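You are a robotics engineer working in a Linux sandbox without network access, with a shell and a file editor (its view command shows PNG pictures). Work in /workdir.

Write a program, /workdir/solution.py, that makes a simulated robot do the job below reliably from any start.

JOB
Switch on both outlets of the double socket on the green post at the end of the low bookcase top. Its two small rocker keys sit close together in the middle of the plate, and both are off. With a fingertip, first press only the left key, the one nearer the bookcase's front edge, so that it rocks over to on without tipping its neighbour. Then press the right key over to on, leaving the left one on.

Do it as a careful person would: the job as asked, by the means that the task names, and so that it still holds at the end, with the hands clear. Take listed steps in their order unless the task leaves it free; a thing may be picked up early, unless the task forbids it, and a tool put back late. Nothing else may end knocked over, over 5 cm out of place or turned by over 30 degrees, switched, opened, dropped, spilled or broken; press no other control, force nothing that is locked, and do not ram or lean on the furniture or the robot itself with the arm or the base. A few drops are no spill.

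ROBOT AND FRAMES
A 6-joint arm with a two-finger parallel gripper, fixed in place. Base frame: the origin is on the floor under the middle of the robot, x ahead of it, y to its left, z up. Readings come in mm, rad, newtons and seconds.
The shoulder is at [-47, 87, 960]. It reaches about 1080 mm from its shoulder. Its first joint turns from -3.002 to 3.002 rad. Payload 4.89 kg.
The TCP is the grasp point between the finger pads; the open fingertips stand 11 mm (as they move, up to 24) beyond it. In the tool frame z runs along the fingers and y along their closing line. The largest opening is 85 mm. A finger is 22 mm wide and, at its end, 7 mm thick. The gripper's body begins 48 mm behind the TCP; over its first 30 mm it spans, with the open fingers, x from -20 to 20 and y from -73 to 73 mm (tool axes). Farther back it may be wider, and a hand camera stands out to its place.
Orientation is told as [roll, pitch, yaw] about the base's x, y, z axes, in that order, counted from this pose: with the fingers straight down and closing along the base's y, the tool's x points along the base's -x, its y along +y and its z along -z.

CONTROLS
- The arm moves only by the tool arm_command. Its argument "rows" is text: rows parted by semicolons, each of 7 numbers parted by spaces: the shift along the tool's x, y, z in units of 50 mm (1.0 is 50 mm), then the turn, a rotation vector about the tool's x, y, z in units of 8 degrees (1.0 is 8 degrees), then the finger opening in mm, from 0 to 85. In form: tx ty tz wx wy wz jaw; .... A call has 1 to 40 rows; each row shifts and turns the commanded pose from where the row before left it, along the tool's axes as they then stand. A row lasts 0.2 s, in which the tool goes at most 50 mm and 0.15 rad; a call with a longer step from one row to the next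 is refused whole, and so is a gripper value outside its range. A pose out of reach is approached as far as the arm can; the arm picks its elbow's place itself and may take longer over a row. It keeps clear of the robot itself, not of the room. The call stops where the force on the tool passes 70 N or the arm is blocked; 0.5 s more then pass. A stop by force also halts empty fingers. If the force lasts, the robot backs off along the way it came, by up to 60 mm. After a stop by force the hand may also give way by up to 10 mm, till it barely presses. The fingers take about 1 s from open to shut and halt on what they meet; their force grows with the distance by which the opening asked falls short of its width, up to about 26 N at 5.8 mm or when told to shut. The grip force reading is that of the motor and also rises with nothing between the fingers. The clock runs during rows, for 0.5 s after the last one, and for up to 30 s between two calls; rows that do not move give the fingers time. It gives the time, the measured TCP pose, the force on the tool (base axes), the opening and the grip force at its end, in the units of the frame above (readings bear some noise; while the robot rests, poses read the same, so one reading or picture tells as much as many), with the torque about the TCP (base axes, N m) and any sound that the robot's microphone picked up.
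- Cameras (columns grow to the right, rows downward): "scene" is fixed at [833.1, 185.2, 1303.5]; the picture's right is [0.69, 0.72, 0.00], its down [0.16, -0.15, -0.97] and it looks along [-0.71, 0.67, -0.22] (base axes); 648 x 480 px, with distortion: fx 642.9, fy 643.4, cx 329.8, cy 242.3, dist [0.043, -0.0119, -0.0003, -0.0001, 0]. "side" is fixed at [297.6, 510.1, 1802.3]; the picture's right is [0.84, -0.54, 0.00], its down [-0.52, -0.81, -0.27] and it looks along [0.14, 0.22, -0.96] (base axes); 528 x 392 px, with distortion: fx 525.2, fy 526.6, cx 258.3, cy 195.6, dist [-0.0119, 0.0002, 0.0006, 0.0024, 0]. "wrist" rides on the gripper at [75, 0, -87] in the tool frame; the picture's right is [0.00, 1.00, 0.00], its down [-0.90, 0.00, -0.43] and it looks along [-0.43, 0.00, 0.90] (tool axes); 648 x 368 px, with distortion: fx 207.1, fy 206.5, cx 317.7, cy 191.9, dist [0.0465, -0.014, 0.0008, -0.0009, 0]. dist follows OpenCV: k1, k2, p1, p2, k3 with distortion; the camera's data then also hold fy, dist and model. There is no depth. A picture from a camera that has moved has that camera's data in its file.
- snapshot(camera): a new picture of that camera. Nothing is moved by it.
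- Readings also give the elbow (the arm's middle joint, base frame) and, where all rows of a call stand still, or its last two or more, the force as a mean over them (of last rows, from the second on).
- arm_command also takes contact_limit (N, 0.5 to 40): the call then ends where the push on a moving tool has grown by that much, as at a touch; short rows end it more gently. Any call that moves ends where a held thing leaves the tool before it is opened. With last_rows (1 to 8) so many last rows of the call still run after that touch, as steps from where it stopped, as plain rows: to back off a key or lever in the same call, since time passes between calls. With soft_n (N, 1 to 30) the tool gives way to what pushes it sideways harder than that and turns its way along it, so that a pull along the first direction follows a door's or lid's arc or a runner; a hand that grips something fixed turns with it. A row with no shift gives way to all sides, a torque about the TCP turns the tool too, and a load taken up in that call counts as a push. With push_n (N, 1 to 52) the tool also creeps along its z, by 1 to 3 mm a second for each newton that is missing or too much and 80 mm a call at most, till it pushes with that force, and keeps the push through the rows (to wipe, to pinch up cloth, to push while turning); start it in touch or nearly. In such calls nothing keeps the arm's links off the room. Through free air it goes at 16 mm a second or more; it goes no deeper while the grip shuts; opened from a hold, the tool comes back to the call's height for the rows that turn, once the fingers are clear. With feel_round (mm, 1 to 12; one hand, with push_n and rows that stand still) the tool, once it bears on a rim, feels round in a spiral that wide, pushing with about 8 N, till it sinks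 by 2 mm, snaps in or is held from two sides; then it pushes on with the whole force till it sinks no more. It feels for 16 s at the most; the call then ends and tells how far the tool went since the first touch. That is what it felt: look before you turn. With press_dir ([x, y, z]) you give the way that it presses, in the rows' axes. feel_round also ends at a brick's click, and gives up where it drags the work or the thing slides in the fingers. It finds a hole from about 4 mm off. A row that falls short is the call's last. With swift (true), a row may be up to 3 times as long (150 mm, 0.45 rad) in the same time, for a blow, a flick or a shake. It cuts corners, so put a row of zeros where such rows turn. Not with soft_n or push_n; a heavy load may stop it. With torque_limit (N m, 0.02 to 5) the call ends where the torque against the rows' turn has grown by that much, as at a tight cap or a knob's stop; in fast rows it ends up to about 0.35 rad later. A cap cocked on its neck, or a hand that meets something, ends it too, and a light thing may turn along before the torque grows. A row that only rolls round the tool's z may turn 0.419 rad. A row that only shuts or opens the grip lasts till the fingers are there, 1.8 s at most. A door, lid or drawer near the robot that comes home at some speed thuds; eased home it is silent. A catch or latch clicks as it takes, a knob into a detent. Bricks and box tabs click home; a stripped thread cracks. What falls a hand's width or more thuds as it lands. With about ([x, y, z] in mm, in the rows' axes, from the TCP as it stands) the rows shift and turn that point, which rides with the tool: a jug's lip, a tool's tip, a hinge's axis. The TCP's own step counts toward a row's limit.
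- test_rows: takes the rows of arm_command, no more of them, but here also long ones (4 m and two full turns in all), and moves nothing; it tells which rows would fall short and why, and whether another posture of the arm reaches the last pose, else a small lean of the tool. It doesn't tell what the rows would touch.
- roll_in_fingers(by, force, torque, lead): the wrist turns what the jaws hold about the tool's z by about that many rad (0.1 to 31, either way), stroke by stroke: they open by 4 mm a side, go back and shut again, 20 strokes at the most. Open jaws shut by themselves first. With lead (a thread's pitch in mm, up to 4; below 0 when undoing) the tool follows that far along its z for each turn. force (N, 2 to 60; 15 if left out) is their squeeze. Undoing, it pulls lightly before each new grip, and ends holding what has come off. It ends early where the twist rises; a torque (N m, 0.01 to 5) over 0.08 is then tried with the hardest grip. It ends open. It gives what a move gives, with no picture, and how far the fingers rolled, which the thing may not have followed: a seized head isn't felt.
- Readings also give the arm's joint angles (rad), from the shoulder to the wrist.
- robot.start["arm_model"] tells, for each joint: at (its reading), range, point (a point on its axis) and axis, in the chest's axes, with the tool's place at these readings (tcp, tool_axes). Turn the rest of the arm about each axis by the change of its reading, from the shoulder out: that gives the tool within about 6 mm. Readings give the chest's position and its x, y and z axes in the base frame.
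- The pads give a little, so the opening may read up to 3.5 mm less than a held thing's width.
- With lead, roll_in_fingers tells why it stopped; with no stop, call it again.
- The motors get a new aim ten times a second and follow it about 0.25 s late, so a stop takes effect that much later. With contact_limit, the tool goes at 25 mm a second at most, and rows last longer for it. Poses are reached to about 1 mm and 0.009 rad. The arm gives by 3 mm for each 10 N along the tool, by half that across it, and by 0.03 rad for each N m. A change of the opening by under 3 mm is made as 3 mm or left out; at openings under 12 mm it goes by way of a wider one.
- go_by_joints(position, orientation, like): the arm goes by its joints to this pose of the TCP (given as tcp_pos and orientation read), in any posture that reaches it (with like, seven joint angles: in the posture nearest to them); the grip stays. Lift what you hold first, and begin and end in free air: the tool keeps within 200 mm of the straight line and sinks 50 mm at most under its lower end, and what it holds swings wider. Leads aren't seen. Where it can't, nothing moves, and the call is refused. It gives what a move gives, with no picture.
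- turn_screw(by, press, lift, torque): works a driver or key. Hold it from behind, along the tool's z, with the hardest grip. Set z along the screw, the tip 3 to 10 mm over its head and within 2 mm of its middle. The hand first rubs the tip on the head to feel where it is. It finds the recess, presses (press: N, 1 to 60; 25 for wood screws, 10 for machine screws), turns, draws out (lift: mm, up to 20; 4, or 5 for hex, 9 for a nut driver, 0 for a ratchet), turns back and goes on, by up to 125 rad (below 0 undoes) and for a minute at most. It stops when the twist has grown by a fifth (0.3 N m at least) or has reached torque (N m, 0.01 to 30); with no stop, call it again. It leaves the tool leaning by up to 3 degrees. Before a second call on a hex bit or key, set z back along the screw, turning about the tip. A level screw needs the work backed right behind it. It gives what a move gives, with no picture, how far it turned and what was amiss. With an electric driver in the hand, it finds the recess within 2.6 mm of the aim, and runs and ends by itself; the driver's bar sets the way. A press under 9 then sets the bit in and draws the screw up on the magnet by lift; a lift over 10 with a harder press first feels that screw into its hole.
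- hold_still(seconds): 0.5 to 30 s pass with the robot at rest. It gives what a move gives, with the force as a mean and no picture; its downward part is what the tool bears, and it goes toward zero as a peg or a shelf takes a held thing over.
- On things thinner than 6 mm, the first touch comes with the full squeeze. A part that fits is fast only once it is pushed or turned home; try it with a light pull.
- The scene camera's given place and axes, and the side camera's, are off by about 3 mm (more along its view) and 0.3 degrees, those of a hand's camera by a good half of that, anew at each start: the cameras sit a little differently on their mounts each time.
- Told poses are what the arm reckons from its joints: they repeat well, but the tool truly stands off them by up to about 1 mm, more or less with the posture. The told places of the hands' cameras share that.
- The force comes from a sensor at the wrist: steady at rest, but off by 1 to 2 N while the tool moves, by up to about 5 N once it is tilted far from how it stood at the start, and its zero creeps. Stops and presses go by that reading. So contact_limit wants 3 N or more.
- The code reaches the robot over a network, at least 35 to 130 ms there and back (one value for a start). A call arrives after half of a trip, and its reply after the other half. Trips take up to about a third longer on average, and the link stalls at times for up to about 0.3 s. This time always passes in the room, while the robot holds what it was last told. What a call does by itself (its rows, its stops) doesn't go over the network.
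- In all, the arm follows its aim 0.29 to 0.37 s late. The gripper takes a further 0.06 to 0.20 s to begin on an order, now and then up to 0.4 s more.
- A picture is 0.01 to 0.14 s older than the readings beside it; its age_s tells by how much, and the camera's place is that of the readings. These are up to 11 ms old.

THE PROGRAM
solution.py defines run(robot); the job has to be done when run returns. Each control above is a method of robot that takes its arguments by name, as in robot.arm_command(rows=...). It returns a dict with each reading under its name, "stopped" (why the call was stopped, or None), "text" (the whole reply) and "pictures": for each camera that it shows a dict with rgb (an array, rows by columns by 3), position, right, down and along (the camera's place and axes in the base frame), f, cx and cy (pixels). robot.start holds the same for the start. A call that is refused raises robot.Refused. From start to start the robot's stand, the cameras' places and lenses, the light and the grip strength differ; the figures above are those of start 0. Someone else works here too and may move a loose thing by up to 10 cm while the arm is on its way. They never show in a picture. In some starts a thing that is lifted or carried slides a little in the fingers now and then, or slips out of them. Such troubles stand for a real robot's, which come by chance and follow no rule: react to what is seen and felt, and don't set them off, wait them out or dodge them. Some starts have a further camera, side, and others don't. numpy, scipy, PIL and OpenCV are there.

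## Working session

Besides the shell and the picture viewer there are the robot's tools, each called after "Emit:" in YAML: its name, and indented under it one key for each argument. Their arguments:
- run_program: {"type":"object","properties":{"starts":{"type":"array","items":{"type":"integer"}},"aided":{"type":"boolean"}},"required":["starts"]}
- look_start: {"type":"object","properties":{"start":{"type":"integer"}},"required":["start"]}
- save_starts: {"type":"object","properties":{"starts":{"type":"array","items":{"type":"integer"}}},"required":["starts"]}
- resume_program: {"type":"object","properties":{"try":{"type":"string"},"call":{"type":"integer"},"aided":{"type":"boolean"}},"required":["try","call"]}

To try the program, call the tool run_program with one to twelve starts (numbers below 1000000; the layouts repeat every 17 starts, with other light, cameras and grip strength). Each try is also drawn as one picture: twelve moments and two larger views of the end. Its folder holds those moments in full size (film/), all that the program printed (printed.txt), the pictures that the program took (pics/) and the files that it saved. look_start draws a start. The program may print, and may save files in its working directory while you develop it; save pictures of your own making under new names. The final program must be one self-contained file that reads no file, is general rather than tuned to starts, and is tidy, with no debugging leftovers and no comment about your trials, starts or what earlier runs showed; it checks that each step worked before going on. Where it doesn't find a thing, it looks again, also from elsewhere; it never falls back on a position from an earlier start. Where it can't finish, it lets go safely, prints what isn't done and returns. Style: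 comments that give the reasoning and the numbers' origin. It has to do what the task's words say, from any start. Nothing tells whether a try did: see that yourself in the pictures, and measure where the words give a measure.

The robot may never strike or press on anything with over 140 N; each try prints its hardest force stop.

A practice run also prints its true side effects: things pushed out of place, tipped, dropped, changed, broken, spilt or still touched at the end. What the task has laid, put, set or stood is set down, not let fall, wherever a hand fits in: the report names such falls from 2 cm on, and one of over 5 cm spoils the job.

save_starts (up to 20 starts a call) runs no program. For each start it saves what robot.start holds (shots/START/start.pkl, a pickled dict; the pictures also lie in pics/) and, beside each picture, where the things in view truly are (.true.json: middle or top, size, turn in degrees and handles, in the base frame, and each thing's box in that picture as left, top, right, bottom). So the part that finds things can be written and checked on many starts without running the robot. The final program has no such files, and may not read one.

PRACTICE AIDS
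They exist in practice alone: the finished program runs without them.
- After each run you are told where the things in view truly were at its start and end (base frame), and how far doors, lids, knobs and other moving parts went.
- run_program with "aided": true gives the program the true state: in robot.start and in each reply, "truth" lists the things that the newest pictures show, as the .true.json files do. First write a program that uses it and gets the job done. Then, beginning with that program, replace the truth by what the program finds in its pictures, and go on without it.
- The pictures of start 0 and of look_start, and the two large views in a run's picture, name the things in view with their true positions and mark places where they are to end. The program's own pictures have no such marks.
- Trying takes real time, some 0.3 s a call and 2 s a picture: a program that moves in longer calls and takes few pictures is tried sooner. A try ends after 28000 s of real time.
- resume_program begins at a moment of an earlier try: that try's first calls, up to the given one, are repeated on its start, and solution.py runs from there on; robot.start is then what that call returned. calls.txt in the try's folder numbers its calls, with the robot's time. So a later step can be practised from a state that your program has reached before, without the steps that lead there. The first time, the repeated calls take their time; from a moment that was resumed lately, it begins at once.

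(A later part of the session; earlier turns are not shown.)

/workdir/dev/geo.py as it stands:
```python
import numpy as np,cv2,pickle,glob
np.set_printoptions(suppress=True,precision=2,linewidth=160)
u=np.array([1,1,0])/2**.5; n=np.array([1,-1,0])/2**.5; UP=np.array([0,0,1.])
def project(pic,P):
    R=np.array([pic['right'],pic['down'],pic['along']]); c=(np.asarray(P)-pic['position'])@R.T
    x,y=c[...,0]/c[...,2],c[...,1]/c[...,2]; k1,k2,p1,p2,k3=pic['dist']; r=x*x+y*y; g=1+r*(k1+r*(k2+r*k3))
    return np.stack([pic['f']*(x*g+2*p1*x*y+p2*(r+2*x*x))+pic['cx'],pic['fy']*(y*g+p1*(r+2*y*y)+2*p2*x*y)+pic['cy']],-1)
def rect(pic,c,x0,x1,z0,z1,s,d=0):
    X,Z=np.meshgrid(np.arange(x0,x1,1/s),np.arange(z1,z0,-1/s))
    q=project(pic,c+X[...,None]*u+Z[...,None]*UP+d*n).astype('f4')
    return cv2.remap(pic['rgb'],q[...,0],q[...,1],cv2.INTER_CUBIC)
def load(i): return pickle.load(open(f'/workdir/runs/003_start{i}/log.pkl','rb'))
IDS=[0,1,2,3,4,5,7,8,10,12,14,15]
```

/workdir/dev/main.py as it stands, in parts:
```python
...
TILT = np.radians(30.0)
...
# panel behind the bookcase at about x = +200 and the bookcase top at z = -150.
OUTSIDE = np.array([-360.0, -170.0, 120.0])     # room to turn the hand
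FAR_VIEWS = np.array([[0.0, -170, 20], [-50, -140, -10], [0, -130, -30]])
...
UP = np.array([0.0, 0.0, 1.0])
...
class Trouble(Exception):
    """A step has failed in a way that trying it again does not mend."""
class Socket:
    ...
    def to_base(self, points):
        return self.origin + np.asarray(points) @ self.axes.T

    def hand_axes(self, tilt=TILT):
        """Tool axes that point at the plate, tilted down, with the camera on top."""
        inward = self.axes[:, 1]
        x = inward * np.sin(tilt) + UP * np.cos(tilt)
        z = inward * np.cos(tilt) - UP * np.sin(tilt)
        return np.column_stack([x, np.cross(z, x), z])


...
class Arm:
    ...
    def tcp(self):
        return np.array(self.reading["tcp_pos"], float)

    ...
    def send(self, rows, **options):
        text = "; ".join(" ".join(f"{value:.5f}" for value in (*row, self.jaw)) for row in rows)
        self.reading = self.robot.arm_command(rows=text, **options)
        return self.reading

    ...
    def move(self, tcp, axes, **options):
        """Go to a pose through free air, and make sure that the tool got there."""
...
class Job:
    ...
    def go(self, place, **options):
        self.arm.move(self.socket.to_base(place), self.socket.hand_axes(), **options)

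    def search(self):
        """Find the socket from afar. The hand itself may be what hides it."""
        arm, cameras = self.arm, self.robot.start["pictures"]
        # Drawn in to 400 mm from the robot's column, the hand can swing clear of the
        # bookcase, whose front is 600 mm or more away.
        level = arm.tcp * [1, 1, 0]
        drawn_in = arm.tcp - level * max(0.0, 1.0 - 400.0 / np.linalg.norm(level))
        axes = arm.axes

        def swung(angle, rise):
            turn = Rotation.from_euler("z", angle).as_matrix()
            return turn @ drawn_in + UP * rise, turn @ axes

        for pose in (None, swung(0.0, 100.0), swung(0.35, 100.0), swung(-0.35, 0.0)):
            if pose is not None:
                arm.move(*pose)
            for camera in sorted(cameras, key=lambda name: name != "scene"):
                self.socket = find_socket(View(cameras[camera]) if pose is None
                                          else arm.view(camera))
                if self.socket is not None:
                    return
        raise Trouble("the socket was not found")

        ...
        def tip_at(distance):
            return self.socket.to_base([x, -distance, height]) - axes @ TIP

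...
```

Emit:
run_program:
  starts: [7,123,134,130]
  aided: true

```text
start 7: the program ran to its end; ended at 82 s after 73 calls; force stops 0; side effects: none; picture: runs/007_start7/film.png
truly, at the start (base frame, mm): post socket first rocker middle [351.0, 765.0, 1006.0], turned to -9.0 degrees (shut -9.0, open 9.0); post socket second rocker middle [367.0, 780.0, 1006.0], turned to -9.0 degrees (shut -9.0, open 9.0)
truly, at the end (base frame, mm): post socket first rocker middle [351.0, 765.0, 1006.0], turned to 9.0 degrees (shut -9.0, open 9.0); post socket second rocker middle [367.0, 780.0, 1006.0], turned to 9.0 degrees (shut -9.0, open 9.0)
truly, parts that move: post socket first rocker turns from -9 (shut) to 9 (open) degrees: -9 at the start, -9 to 9 on the way, 9 at the end; post socket second rocker turns from -9 (shut) to 9 (open) degrees: -9 at the start, -9 to 9 on the way, 9 at the end
M[ 73.6  -0.5 -84.4] 5 - - 5 - - 6 - - 6 M[ 73.4  -0.6 -84.7] M[ 73.6  -0.5 -84.6] 0 1 0 1 1 1 1 1 1 [False, False] 1 [False, False] 1 [False, False] 1 1 1 1 1 1 1 [True, True] 1 [True, True] 1 [True, True] {'left': True, 'right': True}

start 123: the program crashed; ended at 8 s after 11 calls; force stops 0; side effects: none; picture: runs/007_start123/film.png
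truly, at the start (base frame, mm): post socket first rocker middle [351.0, 765.0, 1006.0], turned to -9.0 degrees (shut -9.0, open 9.0); post socket second rocker middle [366.0, 780.0, 1006.0], turned to -9.0 degrees (shut -9.0, open 9.0)
truly, at the end (base frame, mm): post socket first rocker middle [351.0, 765.0, 1006.0], turned to -9.0 degrees (shut -9.0, open 9.0); post socket second rocker middle [366.0, 780.0, 1006.0], turned to -9.0 degrees (shut -9.0, open 9.0)
truly, parts that move: post socket first rocker turns from -9 (shut) to 9 (open) degrees: -9 at the start, -9 to -9 on the way, -9 at the end; post socket second rocker turns from -9 (shut) to 9 (open) degrees: -9 at the start, -9 to -9 on the way, -9 at the end
Traceback (most recent call last):
  File "solution.py", line 493, in run
    job = Job(robot); job.approach()
                      ~~~~~~~~~~~~^^
  File "solution.py", line 379, in approach
    self.search()
    ~~~~~~~~~~~^^
  File "solution.py", line 367, in search
    arm.move(*pose)
    ~~~~~~~~^^^^^^^
  File "solution.py", line 318, in move
    raise Trouble("the arm did not reach a pose on its way")
<run_path>.Trouble: the arm did not reach a pose on its way

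start 134: the program ran to its end; ended at 82 s after 74 calls; force stops 0; side effects: none; picture: runs/007_start134/film.png
truly, at the start (base frame, mm): post socket first rocker middle [351.0, 836.0, 1006.0], turned to -9.0 degrees (shut -9.0, open 9.0); post socket second rocker middle [366.0, 851.0, 1006.0], turned to -9.0 degrees (shut -9.0, open 9.0)
truly, at the end (base frame, mm): post socket first rocker middle [351.0, 836.0, 1006.0], turned to 9.0 degrees (shut -9.0, open 9.0); post socket second rocker middle [366.0, 851.0, 1006.0], turned to 9.0 degrees (shut -9.0, open 9.0)
truly, parts that move: post socket first rocker turns from -9 (shut) to 9 (open) degrees: -9 at the start, -9 to 9 on the way, 9 at the end; post socket second rocker turns from -9 (shut) to 9 (open) degrees: -9 at the start, -9 to 9 on the way, 9 at the end
M[ 74.1   0.4 -86.5] 10 - - 11 - - 12 - - 10 M[ 74.2   0.6 -86.5] M[ 74.2   0.4 -86.5] 1 0 1 1 0 1 1 1 1 [False, False] 1 [False, False] 1 [False, False] 1 1 1 1 1 1 1 [True, True] 1 [True, True] 0 [True, True] {'left': True, 'right': True}

start 130: the program ran to its end; ended at 81 s after 73 calls; force stops 0; side effects: none; picture: runs/007_start130/film.png
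truly, at the start (base frame, mm): post socket first rocker middle [351.0, 835.0, 1006.0], turned to -9.0 degrees (shut -9.0, open 9.0); post socket second rocker middle [367.0, 851.0, 1006.0], turned to -9.0 degrees (shut -9.0, open 9.0)
truly, at the end (base frame, mm): post socket first rocker middle [351.0, 835.0, 1006.0], turned to 9.0 degrees (shut -9.0, open 9.0); post socket second rocker middle [367.0, 851.0, 1006.0], turned to 9.0 degrees (shut -9.0, open 9.0)
truly, parts that move: post socket first rocker turns from -9 (shut) to 9 (open) degrees: -9 at the start, -9 to 9 on the way, 9 at the end; post socket second rocker turns from -9 (shut) to 9 (open) degrees: -9 at the start, -9 to 9 on the way, 9 at the end
M[ 75.3   0.8 -89.8] 5 - - 5 - - 6 - - 5 M[ 75.2   0.6 -89.8] M[ 75.5   0.6 -89.9] 1 1 1 1 2 1 1 1 1 [False, False] 1 [False, False] 1 [False, False] 1 1 0 1 1 1 1 [True, True] 1 [True, True] 1 [True, True] {'left': True, 'right': True}
```

```bash
cd /workdir; cat runs/007_start123/calls.txt; python3 -c "
import pickle;s=pickle.load(open('shots/123/start.pkl','rb'));print(s['text'])"
cat dev/main.py - > solution.py <<'E'


def run(robot):
    global find_socket
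    find_socket = lambda v: None
    job = Job(robot); send = job.arm.line
    def line(tcp, axes, **k):
        r = send(tcp, axes, **k); print(np.round(tcp), r['tcp_pos'], r['joint angles'], r['stopped'], r['text'].split('\n')[-1][-200:] if 'chest axes' not in r['text'].split('\n')[-1] else ''); return r
    job.arm.line = line
    try: job.search()
    except Trouble as t: print(t)
E
```

```text
1 2.3 s arm_command
2 2.4 s snapshot
3 2.5 s snapshot
4 3.1 s snapshot
5 4.7 s arm_command
6 4.8 s snapshot
7 4.9 s snapshot
8 5.5 s snapshot
9 6.4 s arm_command
10 7.4 s arm_command
11 8.3 s arm_command
time: 0.0
tcp_pos: [-80.0, 467.7, 1262.7]
orientation: [-0.002, 0.0, 0.0]
wrist_force: [0.0, 0.0, 0.0]
ft_torque: [0.0, 0.0, 0.0]
gripper_width: 85.3
grasp_force: 0.0
joint angles: [1.583, -0.007, 0.0, 1.267, 1.257, 1.571, 1.583]
elbow: [53.0, -3.0, 1384.9]
chest position: [-0.0, -0.0, 959.9]
chest axes: [[1.0, 0.0004, 0.0], [-0.0004, 1.0, 0.0], [0.0, 0.0, 1.0]]
```

Emit:
run_program:
  starts: [123]
  aided: true

```text
start 123: the program ran to its end; ended at 6 s after 11 calls; force stops 0; side effects: none; picture: runs/008_start123/film.png
truly, at the start (base frame, mm): post socket first rocker middle [351.0, 765.0, 1006.0], turned to -9.0 degrees (shut -9.0, open 9.0); post socket second rocker middle [366.0, 780.0, 1006.0], turned to -9.0 degrees (shut -9.0, open 9.0)
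truly, at the end (base frame, mm): post socket first rocker middle [351.0, 765.0, 1006.0], turned to -9.0 degrees (shut -9.0, open 9.0); post socket second rocker middle [366.0, 780.0, 1006.0], turned to -9.0 degrees (shut -9.0, open 9.0)
truly, parts that move: post socket first rocker turns from -9 (shut) to 9 (open) degrees: -9 at the start, -9 to -9 on the way, -9 at the end; post socket second rocker turns from -9 (shut) to 9 (open) degrees: -9 at the start, -9 to -9 on the way, -9 at the end
[ -67.  394. 1363.] [-67.4, 394.1, 1362.9] [1.553, -0.075, 0.0, 1.045, 0.97, 1.571, 1.553] None 
[-199.  347. 1363.] [-198.9, 347.3, 1362.7] [1.899, -0.023, 0.0, 0.997, 0.965, 1.574, 1.553] None 
[  72.  393. 1263.] [-175.4, 352.2, 1353.4] [1.838, -0.061, 0.0, 1.059, 0.99, 1.569, 1.546] None 
[  72.  393. 1263.] [-170.6, 352.2, 1352.3] [1.826, -0.068, 0.0, 1.07, 0.993, 1.571, 1.543] None 
[  72.  393. 1263.] [-167.1, 352.4, 1350.7] [1.819, -0.075, 0.0, 1.08, 0.998, 1.571, 1.55] None 
the arm did not reach a pose on its way
```

View /workdir/runs/007_start7/film.png

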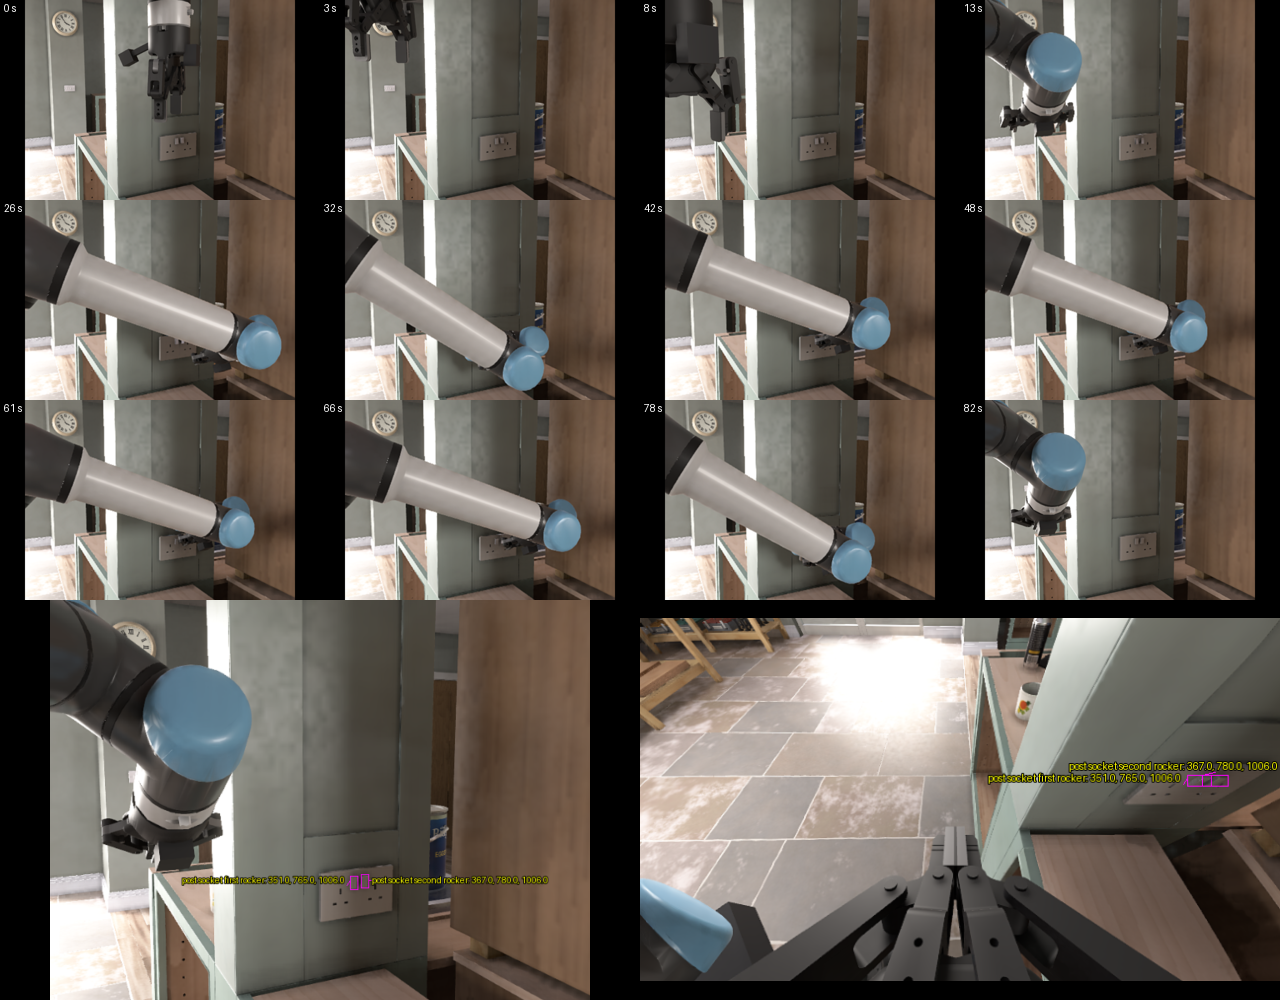

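```bash
cd /workdir; cat dev/main.py - > solution.py <<'E'


def run(robot):
    job = Job(robot); arm = job.arm
    Rz = lambda a: Rotation.from_euler('z', a).as_matrix()
    ax = arm.axes
    arm.move(np.array([-67, 394, 1363.]), ax)
    arm.move(np.array([-199, 347, 1363.]), Rz(.35) @ ax)
    def fake(rows, **k):
        text = "; ".join(" ".join(f"{v:.5f}" for v in (*row, 85)) for row in rows)
        print(robot.test_rows(rows=text)['text'][:500]); return arm.reading
    send = arm.send; arm.send = fake
    arm.line(np.array([72, 393, 1263.]), Rz(-.35) @ ax)
    arm.send = send
    print(arm.line(np.array([72, 393, 1263.]), Rz(-.35) @ ax)['text'])
E
```

```text
(no output)
```

Emit:
run_program:
  starts: [123]
  aided: true

```text
start 123: the program ran to its end; ended at 4 s after 4 calls; force stops 0; side effects: none; picture: runs/009_start123/film.png
truly, at the start (base frame, mm): post socket first rocker middle [351.0, 765.0, 1006.0], turned to -9.0 degrees (shut -9.0, open 9.0); post socket second rocker middle [366.0, 780.0, 1006.0], turned to -9.0 degrees (shut -9.0, open 9.0)
truly, at the end (base frame, mm): post socket first rocker middle [351.0, 765.0, 1006.0], turned to -9.0 degrees (shut -9.0, open 9.0); post socket second rocker middle [366.0, 780.0, 1006.0], turned to -9.0 degrees (shut -9.0, open 9.0)
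truly, parts that move: post socket first rocker turns from -9 (shut) to 9 (open) degrees: -9 at the start, -9 to -9 on the way, -9 at the end; post socket second rocker turns from -9 (shut) to 9 (open) degrees: -9 at the start, -9 to -9 on the way, -9 at the end
would fall short: row 1, 2, 3, 4 (row 1: the arm would meet the robot's body; short by 7.0 mm and 0.017 rad; another posture of the arm reaches the last pose)
time: 4.2
tcp_pos: [-175.8, 351.1, 1354.1]
orientation: [-0.002, 0.0, 0.288]
wrist_force: [-0.8, -0.1, -0.1]
ft_torque: [0.0, -0.14, -0.03]
gripper_width: 85.3
grasp_force: 0.1
joint angles: [1.84, -0.066, 0.0, 1.066, 0.998, 1.571, 1.552]
elbow: [61.2, -29.1, 1384.1]
out of reach, approached as far as the arm can: row 1 (row 1: the arm would meet the robot's body; short by 7.0 mm and 0.017 rad)
joints allow a turn about the tool's z of: [1.396, -4.538]
chest position: [-0.0, -0.0, 959.9]
chest axes: [[1.0, 0.0, 0.0], [0.0, 1.0, 0.0], [0.0, 0.0, 1.0]]
```

```bash
cd /workdir; python3 - <<'E'
s=open('dev/main.py').read()
old=s[s.index("        # Drawn in to 400 mm"):s.index("            for camera in sorted(")]
new='''        # At 460 mm from the base's axis the hand can swing between the robot's body
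        # and the bookcase, whose front is some 600 mm away.
        level = arm.tcp * [1, 1, 0]
        drawn_in = arm.tcp - level * (1.0 - 460.0 / np.linalg.norm(level))
        axes = arm.axes

        def swung(angle, rise):
            turn = Rotation.from_euler("z", angle).as_matrix()
            return turn @ drawn_in + UP * rise, turn @ axes

        for pose in (None, swung(0.0, 50.0), swung(0.25, 50.0), swung(-0.25, 0.0)):
            # Any change of place serves here, so a move may fall short.
            if pose is not None and arm.line(*pose)["stopped"]:
                raise Trouble("the arm was stopped while looking for the socket")
'''
s=s.replace(old,new)
s=s.replace('''        self.search()
        for tilt in (np.pi / 2, TILT):
            arm.move(self.socket.to_base(OUTSIDE), self.socket.hand_axes(tilt))
''','''        self.search()
        # A straight line would cut in towards the robot's body, so go by an arc.
        outside = self.socket.to_base(OUTSIDE)
        halfway = (arm.tcp + outside) / 2
        radius = (np.hypot(*arm.tcp[:2]) + np.hypot(*outside[:2])) / 2
        halfway[:2] *= radius / np.hypot(*halfway[:2])
        arm.move(halfway, arm.axes)
        for tilt in (np.pi / 2, TILT):
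            arm.move(outside, self.socket.hand_axes(tilt))
''')
s=s.replace("OUTSIDE = np.array([-360.0, -170.0, 120.0])","OUTSIDE = np.array([-340.0, -170.0, 120.0])")
open('dev/main.py','w').write(s)
E
cat dev/main.py - > solution.py <<'E'


_run = run
def run(robot):
    global find_socket
    real, n = find_socket, [0]
    def fake(view):
        n[0] += 1
        return None if n[0] <= 9 else real(view)
    find_socket = fake
    _run(robot)
E
```

```text
(no output)
```

Emit:
run_program:
  starts: [123,127,115,113,103]
  aided: true

```text
start 123: the program ran to its end; ended at 42 s after 32 calls; force stops 0; side effects: none; picture: runs/010_start123/film.png
truly, at the start (base frame, mm): post socket first rocker middle [351.0, 765.0, 1006.0], turned to -9.0 degrees (shut -9.0, open 9.0); post socket second rocker middle [366.0, 780.0, 1006.0], turned to -9.0 degrees (shut -9.0, open 9.0)
truly, at the end (base frame, mm): post socket first rocker middle [351.0, 765.0, 1006.0], turned to 9.0 degrees (shut -9.0, open 9.0); post socket second rocker middle [366.0, 780.0, 1006.0], turned to 9.0 degrees (shut -9.0, open 9.0)
truly, parts that move: post socket first rocker turns from -9 (shut) to 9 (open) degrees: -9 at the start, -9 to 9 on the way, 9 at the end; post socket second rocker turns from -9 (shut) to 9 (open) degrees: -9 at the start, -9 to 9 on the way, 9 at the end
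Both keys are on.

start 127: the program ran to its end; ended at 44 s after 32 calls; force stops 0; side effects: none; picture: runs/010_start127/film.png
truly, at the start (base frame, mm): post socket first rocker middle [351.0, 836.0, 1006.0], turned to -9.0 degrees (shut -9.0, open 9.0); post socket second rocker middle [366.0, 851.0, 1006.0], turned to -9.0 degrees (shut -9.0, open 9.0)
truly, at the end (base frame, mm): post socket first rocker middle [351.0, 836.0, 1006.0], turned to 9.0 degrees (shut -9.0, open 9.0); post socket second rocker middle [366.0, 851.0, 1006.0], turned to 9.0 degrees (shut -9.0, open 9.0)
truly, parts that move: post socket first rocker turns from -9 (shut) to 9 (open) degrees: -9 at the start, -9 to 9 on the way, 9 at the end; post socket second rocker turns from -9 (shut) to 9 (open) degrees: -9 at the start, -9 to 9 on the way, 9 at the end
Both keys are on.

start 115: the program ran to its end; ended at 40 s after 32 calls; force stops 0; side effects: none; picture: runs/010_start115/film.png
truly, at the start (base frame, mm): post socket first rocker middle [351.0, 836.0, 1006.0], turned to -9.0 degrees (shut -9.0, open 9.0); post socket second rocker middle [366.0, 851.0, 1006.0], turned to -9.0 degrees (shut -9.0, open 9.0)
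truly, at the end (base frame, mm): post socket first rocker middle [351.0, 836.0, 1006.0], turned to 9.0 degrees (shut -9.0, open 9.0); post socket second rocker middle [366.0, 851.0, 1006.0], turned to 9.0 degrees (shut -9.0, open 9.0)
truly, parts that move: post socket first rocker turns from -9 (shut) to 9 (open) degrees: -9 at the start, -9 to 9 on the way, 9 at the end; post socket second rocker turns from -9 (shut) to 9 (open) degrees: -9 at the start, -9 to 9 on the way, 9 at the end
Both keys are on.

start 113: the program ran to its end; ended at 42 s after 32 calls; force stops 0; side effects: none; picture: runs/010_start113/film.png
truly, at the start (base frame, mm): post socket first rocker middle [351.0, 835.0, 1006.0], turned to -9.0 degrees (shut -9.0, open 9.0); post socket second rocker middle [367.0, 851.0, 1006.0], turned to -9.0 degrees (shut -9.0, open 9.0)
truly, at the end (base frame, mm): post socket first rocker middle [351.0, 835.0, 1006.0], turned to 9.0 degrees (shut -9.0, open 9.0); post socket second rocker middle [367.0, 851.0, 1006.0], turned to 9.0 degrees (shut -9.0, open 9.0)
truly, parts that move: post socket first rocker turns from -9 (shut) to 9 (open) degrees: -9 at the start, -9 to 9 on the way, 9 at the end; post socket second rocker turns from -9 (shut) to 9 (open) degrees: -9 at the start, -9 to 9 on the way, 9 at the end
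Both keys are on.

start 103: the program ran to its end; ended at 42 s after 32 calls; force stops 0; side effects: none; picture: runs/010_start103/film.png
truly, at the start (base frame, mm): post socket first rocker middle [351.0, 765.0, 1006.0], turned to -9.0 degrees (shut -9.0, open 9.0); post socket second rocker middle [367.0, 780.0, 1006.0], turned to -9.0 degrees (shut -9.0, open 9.0)
truly, at the end (base frame, mm): post socket first rocker middle [351.0, 765.0, 1006.0], turned to 9.0 degrees (shut -9.0, open 9.0); post socket second rocker middle [367.0, 780.0, 1006.0], turned to 9.0 degrees (shut -9.0, open 9.0)
truly, parts that move: post socket first rocker turns from -9 (shut) to 9 (open) degrees: -9 at the start, -9 to 9 on the way, 9 at the end; post socket second rocker turns from -9 (shut) to 9 (open) degrees: -9 at the start, -9 to 9 on the way, 9 at the end
Both keys are on.
```

```bash
cd /workdir; cp dev/main.py solution.py; python3 -c "
import sys; sys.path.insert(0,'dev')
from geo import *
o=[]
for i in (3,4):
    D=load(i); im=rect(D['start']['pictures']['scene'],D['c'],-320,320,-260,120,1.25,-9).copy()
    im=np.clip(im*1.5,0,255).astype('u1')
    for x in range(-300,301,50): cv2.line(im,(int((x+320)*1.25),0),(int((x+320)*1.25),475),(255,255,0));cv2.putText(im,str(x),(int((x+320)*1.25)+2,12),0,.4,(255,255,0))
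    for z in range(-250,101,50): cv2.line(im,(0,int((120-z)*1.25)),(800,int((120-z)*1.25)),(0,255,255));cv2.putText(im,str(z),(2,int((120-z)*1.25)-2),0,.4,(255,0,0))
    o.append(im)
cv2.imwrite('dev/k.png',np.hstack(o)[...,::-1])
"; sed -n '1,62p;335,480p' solution.py
```

```text
"""Switch on both keys of the double socket on the green post, the left one first.

The six dark pin slots give the socket's place, first roughly from a fixed camera,
then closely from the hand camera. The shut fingertips press the raised lower half
of each key, and a look from the side tells which way the keys then lean.

Lengths are in mm. The socket's frame has its origin midway between the keys'
pivots, x to the right along the plate, y into the post and z up.
"""
import cv2
import numpy as np
from scipy import ndimage
from scipy.optimize import least_squares
from scipy.spatial import cKDTree
from scipy.spatial.transform import Rotation

# The socket, measured in close pictures: a 13 A twin plate of about 142 x 84 mm.
PLATE_Y = 0.7                       # its face lies just behind the pivots
SLOTS = np.array([[x, PLATE_Y, z] for x, z in [
    (-34.9, -15.3), (34.9, -15.3),                                  # earth pins
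    (-45.9, -36.6), (-23.9, -36.6), (23.9, -36.6), (45.9, -36.6)]])  # neutral, live
KEYS = {"left": -11.0, "right": 11.0}   # x of each key, in the order of the job
KEY_HALF_WIDTH = 6.0
KEY_FACE = 5.5                      # the face stands this far before the pivot
KEY_LEAN = 9.0                      # degrees: -9 is off (lower end out), +9 is on

# The hand, in the tool frame. A finger is 22 mm wide and reaches 24 mm beyond the
# TCP when shut, so with the hand tilted down this edge of the tips touches first.
TIP = np.array([11.0, 0.0, 24.0])
# The light side faces of the open pads, measured in the hand camera's pictures:
# their width, their spacing beyond the opening, and the middle of their rear ends.
PAD_WIDTH = 5.2
PAD_EXTRA_SPACING = 7.3
PAD_HEEL = np.array([10.9, 0.0, -25.8])
JAW_OPEN, JAW_SHUT = 85.0, 0.0

# The plate faces across the arm's reach, so a level hand would line up the wrist's
# axes. 30 degrees down avoids that and keeps the camera over 40 mm off the post.
TILT = np.radians(30.0)

# Places of the TCP in the socket's frame. The post's front edge is at x = -200, the
# panel behind the bookcase at about x = +200 and the bookcase top at z = -150.
OUTSIDE = np.array([-340.0, -170.0, 120.0])     # room to turn the hand
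FAR_VIEWS = np.array([[0.0, -170, 20], [-50, -140, -10], [0, -130, -30]])
NEAR_VIEWS = np.array([[0.0, -60, -55], [-20, -70, -45], [15, -80, -50]])
SIDE_VIEWS = np.array([[-70.0, -55, -65], [-95, -65, -65], [-55, -55, -55]])

# A key is 22 mm tall. Within 3 mm of the pivot a push has too little lever, and
# beyond 10 mm it is at the key's end, so aim between. Further tries go to each side.
PRESS_HEIGHTS = (-6.0, -4.0, -8.0, -6.0)
PRESS_OUTWARD = 1.0     # aim off the key's middle, away from its neighbour
PRESS_FROM = 16.0       # the raised end is 7 mm before the pivot; this clears it
PRESS_TO = -2.0         # the key's stop is 4.5 mm before the pivot; the arm gives 3
PRESS_FORCE = 8.0       # N: a key goes over at about 3 N, the sensor errs by 2 N
GUARD_FORCE = 10.0      # N: ends a move near the plate at an unplanned touch

UP = np.array([0.0, 0.0, 1.0])
TOOL_DOWN = np.diag([-1.0, 1.0, -1.0])      # the tool's axes at orientation zero


class Trouble(Exception):
    """A step has failed in a way that trying it again does not mend."""
        if self.reading["gripper_width"] > JAW_OPEN - 2.0:
            self.mount = camera_mount(view, self.tcp, self.axes, self.reading["gripper_width"])


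# ---------------------------------------------------------------- the job

class Job:
    def __init__(self, robot):
        self.robot = robot
        self.arm = Arm(robot)
        self.socket = None
        self.over_bookcase = False
        self.on = dict.fromkeys(KEYS, False)

    def go(self, place, **options):
        self.arm.move(self.socket.to_base(place), self.socket.hand_axes(), **options)

    def search(self):
        """Find the socket from afar. The hand itself may be what hides it."""
        arm, cameras = self.arm, self.robot.start["pictures"]
        # At 460 mm from the base's axis the hand can swing between the robot's body
        # and the bookcase, whose front is some 600 mm away.
        level = arm.tcp * [1, 1, 0]
        drawn_in = arm.tcp - level * (1.0 - 460.0 / np.linalg.norm(level))
        axes = arm.axes

        def swung(angle, rise):
            turn = Rotation.from_euler("z", angle).as_matrix()
            return turn @ drawn_in + UP * rise, turn @ axes

        for pose in (None, swung(0.0, 50.0), swung(0.25, 50.0), swung(-0.25, 0.0)):
            # Any change of place serves here, so a move may fall short.
            if pose is not None and arm.line(*pose)["stopped"]:
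                raise Trouble("the arm was stopped while looking for the socket")
            for camera in sorted(cameras, key=lambda name: name != "scene"):
                self.socket = find_socket(View(cameras[camera]) if pose is None
                                          else arm.view(camera))
                if self.socket is not None:
                    return
        raise Trouble("the socket was not found")

    def approach(self):
        """Turn the hand in the open before the bookcase, then bring it in beside the post."""
        arm = self.arm
        arm.calibrate(View(self.robot.start["pictures"]["wrist"]))
        self.search()
        # A straight line would cut in towards the robot's body, so go by an arc.
        outside = self.socket.to_base(OUTSIDE)
        halfway = (arm.tcp + outside) / 2
        radius = (np.hypot(*arm.tcp[:2]) + np.hypot(*outside[:2])) / 2
        halfway[:2] *= radius / np.hypot(*halfway[:2])
        arm.move(halfway, arm.axes)
        for tilt in (np.pi / 2, TILT):
            arm.move(outside, self.socket.hand_axes(tilt))
            if arm.mount is None:
                arm.calibrate(arm.view("wrist"))
        if arm.mount is None:
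            print("The pads were not seen clearly; using the hand camera's told place.")
        arm.set_jaw(JAW_SHUT)
        self.over_bookcase = True
        # A fixed camera is good to about 20 mm, the far view to about 5 mm.
        self.locate(FAR_VIEWS, within=60.0)
        self.locate(NEAR_VIEWS, within=15.0)

    def locate(self, places, within):
        """Measure the socket anew from the first of these places that shows it."""
        for place in places:
            self.go(place)
            found = find_socket(self.arm.view("wrist"))
            if found is not None and np.linalg.norm(found.origin - self.socket.origin) < within:
                self.socket = found
                return
        raise Trouble("the hand camera did not find the socket")

    def read_keys(self):
        """Each key's state as seen from the side; None where no view tells it."""
        states = dict.fromkeys(KEYS)
        for place in SIDE_VIEWS:
            self.go(place)
            view = self.arm.view("wrist")
            socket = find_socket(view) or self.socket
            for name, x in KEYS.items():
                if states[name] is None:
                    states[name] = key_is_on(view, socket, x)
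            if None not in states.values():
                break
        return states

    def press(self, name, height):
        """Push a key's lower half square to the plate. Tells whether it clicked."""
        arm, axes = self.arm, self.socket.hand_axes()
        x = KEYS[name] + np.sign(KEYS[name]) * PRESS_OUTWARD

        def tip_at(distance):
            return self.socket.to_base([x, -distance, height]) - axes @ TIP

        arm.move(tip_at(PRESS_FROM + 14.0), axes)
        arm.move(tip_at(PRESS_FROM), axes, contact_limit=GUARD_FORCE)
        # Rows of 1 mm make 5 mm/s, so the arm's lag of 0.3 s adds only some 4 N.
        reply = arm.line(tip_at(PRESS_TO), axes, step=1.0, contact_limit=PRESS_FORCE)
        # Straight back, so that the tips are clear of both keys before they go sideways.
        arm.move(tip_at(PRESS_FROM + 14.0), axes)
        return "click" in reply["text"]

    def switch_on(self):
        """Press the first key that isn't on, and look at both, until both are on."""
        heights = {name: list(PRESS_HEIGHTS) for name in KEYS}
        while self.still_off():
            name = self.still_off()[0]
            if not heights[name]:
                raise Trouble(f"the {name} key did not stay on")
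            if len(heights[name]) < len(PRESS_HEIGHTS):
                self.locate(NEAR_VIEWS, within=15.0)
            clicked = self.press(name, heights[name].pop(0))
            # A key can click and still fall back, so what is seen counts first.
            for key, seen in self.read_keys().items():
                if seen is None:
                    if key == name:
                        self.on[key] = clicked
                        print(f"The {key} key was not seen clearly; going by its click.")
                    continue
                if key != name and seen != self.on[key]:
                    print(f"The {key} key tipped while the {name} one was pressed.")
                self.on[key] = seen

    def still_off(self):
        return [name for name in KEYS if not self.on[name]]

    def withdraw(self):
        """Straight away from the post first, then out over the bookcase's front edge."""
        if not self.over_bookcase:
            return
        place = (self.arm.tcp - self.socket.origin) @ self.socket.axes
        self.arm.move(self.socket.to_base([place[0], OUTSIDE[1], place[2]]), self.arm.axes)
        self.go(OUTSIDE)


def run(robot):
    job = Job(robot)
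    try:
        job.approach()
        job.switch_on()
    except (Trouble, robot.Refused) as trouble:
        print(f"Could not finish: {trouble}.")
    try:
        job.withdraw()
```

View /workdir/dev/k.png

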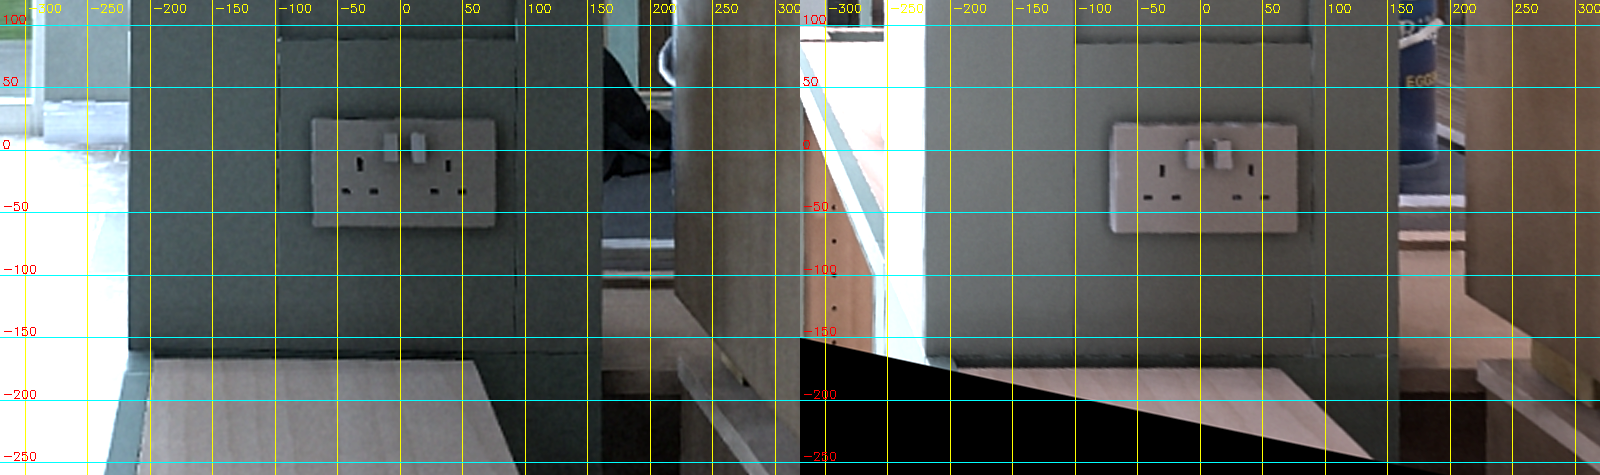

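```bash
cd /workdir; python3 - <<'E'
s=open('dev/main.py').read()
def rep(a,b):
    global s
    assert s.count(a)==1,a
    s=s.replace(a,b)
rep('''# Places of the TCP in the socket's frame. The post's front edge is at x = -200, the
# panel behind the bookcase at about x = +200 and the bookcase top at z = -150.
''','''# Places of the TCP in the socket's frame. In the pictures the post's front edge is at
# x = -220, the panel behind the bookcase at x = +215 and the bookcase top at z = -165.
# Of each list of views, the later ones serve only if the first shows too little.
''')
rep("whose front is some 600 mm away","whose front is about 580 mm or more away")
rep('''    def go(self, place, **options):
        self.arm.move(self.socket.to_base(place), self.socket.hand_axes(), **options)''','''    def go(self, place):
        self.arm.move(self.socket.to_base(place), self.socket.hand_axes())''')
rep('''PRESS_FROM = 16.0       # the raised end is 7 mm before the pivot; this clears it
''','''PRESS_CLEAR = 30.0      # the tips travel between views and keys this far out
PRESS_FROM = 16.0       # the raised end is 7 mm before the pivot; this clears it
''')
s=s.replace("tip_at(PRESS_FROM + 14.0)","tip_at(PRESS_CLEAR)")
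rep("# A key can click and still fall back, so what is seen counts first.","# A click doesn't prove that the key stayed over, so what is seen counts first.")
open('dev/main.py','w').write(s)
E
cp dev/main.py solution.py; python3 -m py_compile solution.py && python3 -m pyflakes solution.py 2>&1 | head; grep -nE "truth|open\(|pickle" solution.py; wc -l solution.py
```

```text
python3.13: No module named pyflakes
486 solution.py
```

Emit:
run_program:
  starts: [2001,2002,2003,2004,2005,2006,2007,2008,2009,2010,2011,2012]

```text
start 2001: the program ran to its end; ended at 36 s after 22 calls; force stops 0; side effects: none; picture: runs/011_start2001/film.png
truly, at the start (base frame, mm): post socket first rocker middle [351.0, 765.0, 1006.0], turned to -9.0 degrees (shut -9.0, open 9.0); post socket second rocker middle [367.0, 780.0, 1006.0], turned to -9.0 degrees (shut -9.0, open 9.0)
truly, at the end (base frame, mm): post socket first rocker middle [351.0, 765.0, 1006.0], turned to 9.0 degrees (shut -9.0, open 9.0); post socket second rocker middle [367.0, 780.0, 1006.0], turned to 9.0 degrees (shut -9.0, open 9.0)
truly, parts that move: post socket first rocker turns from -9 (shut) to 9 (open) degrees: -9 at the start, -9 to 9 on the way, 9 at the end; post socket second rocker turns from -9 (shut) to 9 (open) degrees: -9 at the start, -9 to 9 on the way, 9 at the end
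Both keys are on.

start 2002: the program ran to its end; ended at 36 s after 22 calls; force stops 0; side effects: none; picture: runs/011_start2002/film.png
truly, at the start (base frame, mm): post socket first rocker middle [351.0, 835.0, 1006.0], turned to -9.0 degrees (shut -9.0, open 9.0); post socket second rocker middle [367.0, 851.0, 1006.0], turned to -9.0 degrees (shut -9.0, open 9.0)
truly, at the end (base frame, mm): post socket first rocker middle [351.0, 835.0, 1006.0], turned to 9.0 degrees (shut -9.0, open 9.0); post socket second rocker middle [367.0, 851.0, 1006.0], turned to 9.0 degrees (shut -9.0, open 9.0)
truly, parts that move: post socket first rocker turns from -9 (shut) to 9 (open) degrees: -9 at the start, -9 to 9 on the way, 9 at the end; post socket second rocker turns from -9 (shut) to 9 (open) degrees: -9 at the start, -9 to 9 on the way, 9 at the end
Both keys are on.

start 2003: the program ran to its end; ended at 37 s after 22 calls; force stops 0; side effects: none; picture: runs/011_start2003/film.png
truly, at the start (base frame, mm): post socket first rocker middle [351.0, 835.0, 1006.0], turned to -9.0 degrees (shut -9.0, open 9.0); post socket second rocker middle [367.0, 851.0, 1006.0], turned to -9.0 degrees (shut -9.0, open 9.0)
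truly, at the end (base frame, mm): post socket first rocker middle [351.0, 835.0, 1006.0], turned to 9.0 degrees (shut -9.0, open 9.0); post socket second rocker middle [367.0, 851.0, 1006.0], turned to 9.0 degrees (shut -9.0, open 9.0)
truly, parts that move: post socket first rocker turns from -9 (shut) to 9 (open) degrees: -9 at the start, -9 to 9 on the way, 9 at the end; post socket second rocker turns from -9 (shut) to 9 (open) degrees: -9 at the start, -9 to 9 on the way, 9 at the end
Both keys are on.

start 2004: the program ran to its end; ended at 36 s after 22 calls; force stops 0; side effects: none; picture: runs/011_start2004/film.png
truly, at the start (base frame, mm): post socket first rocker middle [351.0, 835.0, 1006.0], turned to -9.0 degrees (shut -9.0, open 9.0); post socket second rocker middle [367.0, 851.0, 1006.0], turned to -9.0 degrees (shut -9.0, open 9.0)
truly, at the end (base frame, mm): post socket first rocker middle [351.0, 835.0, 1006.0], turned to 9.0 degrees (shut -9.0, open 9.0); post socket second rocker middle [367.0, 851.0, 1006.0], turned to 9.0 degrees (shut -9.0, open 9.0)
truly, parts that move: post socket first rocker turns from -9 (shut) to 9 (open) degrees: -9 at the start, -9 to 9 on the way, 9 at the end; post socket second rocker turns from -9 (shut) to 9 (open) degrees: -9 at the start, -9 to 9 on the way, 9 at the end
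Both keys are on.

start 2005: the program ran to its end; ended at 37 s after 22 calls; force stops 0; side effects: none; picture: runs/011_start2005/film.png
truly, at the start (base frame, mm): post socket first rocker middle [351.0, 835.0, 1006.0], turned to -9.0 degrees (shut -9.0, open 9.0); post socket second rocker middle [367.0, 851.0, 1006.0], turned to -9.0 degrees (shut -9.0, open 9.0)
truly, at the end (base frame, mm): post socket first rocker middle [351.0, 835.0, 1006.0], turned to 9.0 degrees (shut -9.0, open 9.0); post socket second rocker middle [367.0, 851.0, 1006.0], turned to 9.0 degrees (shut -9.0, open 9.0)
truly, parts that move: post socket first rocker turns from -9 (shut) to 9 (open) degrees: -9 at the start, -9 to 9 on the way, 9 at the end; post socket second rocker turns from -9 (shut) to 9 (open) degrees: -9 at the start, -9 to 9 on the way, 9 at the end
Both keys are on.

start 2006: the program ran to its end; ended at 35 s after 22 calls; force stops 0; side effects: none; picture: runs/011_start2006/film.png
truly, at the start (base frame, mm): post socket first rocker middle [386.0, 800.0, 1006.0], turned to -9.0 degrees (shut -9.0, open 9.0); post socket second rocker middle [402.0, 816.0, 1006.0], turned to -9.0 degrees (shut -9.0, open 9.0)
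truly, at the end (base frame, mm): post socket first rocker middle [386.0, 800.0, 1006.0], turned to 9.0 degrees (shut -9.0, open 9.0); post socket second rocker middle [402.0, 816.0, 1006.0], turned to 9.0 degrees (shut -9.0, open 9.0)
truly, parts that move: post socket first rocker turns from -9 (shut) to 9 (open) degrees: -9 at the start, -9 to 9 on the way, 9 at the end; post socket second rocker turns from -9 (shut) to 9 (open) degrees: -9 at the start, -9 to 9 on the way, 9 at the end
Both keys are on.

start 2007: the program ran to its end; ended at 37 s after 22 calls; force stops 0; side effects: none; picture: runs/011_start2007/film.png
truly, at the start (base frame, mm): post socket first rocker middle [351.0, 765.0, 1006.0], turned to -9.0 degrees (shut -9.0, open 9.0); post socket second rocker middle [367.0, 780.0, 1006.0], turned to -9.0 degrees (shut -9.0, open 9.0)
truly, at the end (base frame, mm): post socket first rocker middle [351.0, 765.0, 1006.0], turned to 9.0 degrees (shut -9.0, open 9.0); post socket second rocker middle [367.0, 780.0, 1006.0], turned to 9.0 degrees (shut -9.0, open 9.0)
truly, parts that move: post socket first rocker turns from -9 (shut) to 9 (open) degrees: -9 at the start, -9 to 9 on the way, 9 at the end; post socket second rocker turns from -9 (shut) to 9 (open) degrees: -9 at the start, -9 to 9 on the way, 9 at the end
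Both keys are on.

start 2008: the program ran to its end; ended at 38 s after 22 calls; force stops 0; side effects: none; picture: runs/011_start2008/film.png
truly, at the start (base frame, mm): post socket first rocker middle [351.0, 835.0, 1006.0], turned to -9.0 degrees (shut -9.0, open 9.0); post socket second rocker middle [367.0, 851.0, 1006.0], turned to -9.0 degrees (shut -9.0, open 9.0)
truly, at the end (base frame, mm): post socket first rocker middle [351.0, 835.0, 1006.0], turned to 9.0 degrees (shut -9.0, open 9.0); post socket second rocker middle [367.0, 851.0, 1006.0], turned to 9.0 degrees (shut -9.0, open 9.0)
truly, parts that move: post socket first rocker turns from -9 (shut) to 9 (open) degrees: -9 at the start, -9 to 9 on the way, 9 at the end; post socket second rocker turns from -9 (shut) to 9 (open) degrees: -9 at the start, -9 to 9 on the way, 9 at the end
Both keys are on.

start 2009: the program ran to its end; ended at 36 s after 22 calls; force stops 0; side effects: none; picture: runs/011_start2009/film.png
truly, at the start (base frame, mm): post socket first rocker middle [386.0, 800.0, 1006.0], turned to -9.0 degrees (shut -9.0, open 9.0); post socket second rocker middle [402.0, 816.0, 1006.0], turned to -9.0 degrees (shut -9.0, open 9.0)
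truly, at the end (base frame, mm): post socket first rocker middle [386.0, 800.0, 1006.0], turned to 9.0 degrees (shut -9.0, open 9.0); post socket second rocker middle [402.0, 816.0, 1006.0], turned to 9.0 degrees (shut -9.0, open 9.0)
truly, parts that move: post socket first rocker turns from -9 (shut) to 9 (open) degrees: -9 at the start, -9 to 9 on the way, 9 at the end; post socket second rocker turns from -9 (shut) to 9 (open) degrees: -9 at the start, -9 to 9 on the way, 9 at the end
Both keys are on.

start 2010: the program ran to its end; ended at 38 s after 22 calls; force stops 0; side effects: none; picture: runs/011_start2010/film.png
truly, at the start (base frame, mm): post socket first rocker middle [351.0, 765.0, 1006.0], turned to -9.0 degrees (shut -9.0, open 9.0); post socket second rocker middle [367.0, 780.0, 1006.0], turned to -9.0 degrees (shut -9.0, open 9.0)
truly, at the end (base frame, mm): post socket first rocker middle [351.0, 765.0, 1006.0], turned to 9.0 degrees (shut -9.0, open 9.0); post socket second rocker middle [367.0, 780.0, 1006.0], turned to 9.0 degrees (shut -9.0, open 9.0)
truly, parts that move: post socket first rocker turns from -9 (shut) to 9 (open) degrees: -9 at the start, -9 to 9 on the way, 9 at the end; post socket second rocker turns from -9 (shut) to 9 (open) degrees: -9 at the start, -9 to 9 on the way, 9 at the end
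Both keys are on.

start 2011: the program ran to its end; ended at 38 s after 22 calls; force stops 0; side effects: none; picture: runs/011_start2011/film.png
truly, at the start (base frame, mm): post socket first rocker middle [351.0, 835.0, 1006.0], turned to -9.0 degrees (shut -9.0, open 9.0); post socket second rocker middle [367.0, 851.0, 1006.0], turned to -9.0 degrees (shut -9.0, open 9.0)
truly, at the end (base frame, mm): post socket first rocker middle [351.0, 835.0, 1006.0], turned to 9.0 degrees (shut -9.0, open 9.0); post socket second rocker middle [367.0, 851.0, 1006.0], turned to 9.0 degrees (shut -9.0, open 9.0)
truly, parts that move: post socket first rocker turns from -9 (shut) to 9 (open) degrees: -9 at the start, -9 to 9 on the way, 9 at the end; post socket second rocker turns from -9 (shut) to 9 (open) degrees: -9 at the start, -9 to 9 on the way, 9 at the end
Both keys are on.

start 2012: the program ran to its end; ended at 36 s after 22 calls; force stops 0; side effects: none; picture: runs/011_start2012/film.png
truly, at the start (base frame, mm): post socket first rocker middle [386.0, 800.0, 1006.0], turned to -9.0 degrees (shut -9.0, open 9.0); post socket second rocker middle [402.0, 816.0, 1006.0], turned to -9.0 degrees (shut -9.0, open 9.0)
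truly, at the end (base frame, mm): post socket first rocker middle [386.0, 800.0, 1006.0], turned to 9.0 degrees (shut -9.0, open 9.0); post socket second rocker middle [402.0, 816.0, 1006.0], turned to 9.0 degrees (shut -9.0, open 9.0)
truly, parts that move: post socket first rocker turns from -9 (shut) to 9 (open) degrees: -9 at the start, -9 to 9 on the way, 9 at the end; post socket second rocker turns from -9 (shut) to 9 (open) degrees: -9 at the start, -9 to 9 on the way, 9 at the end
Both keys are on.
```

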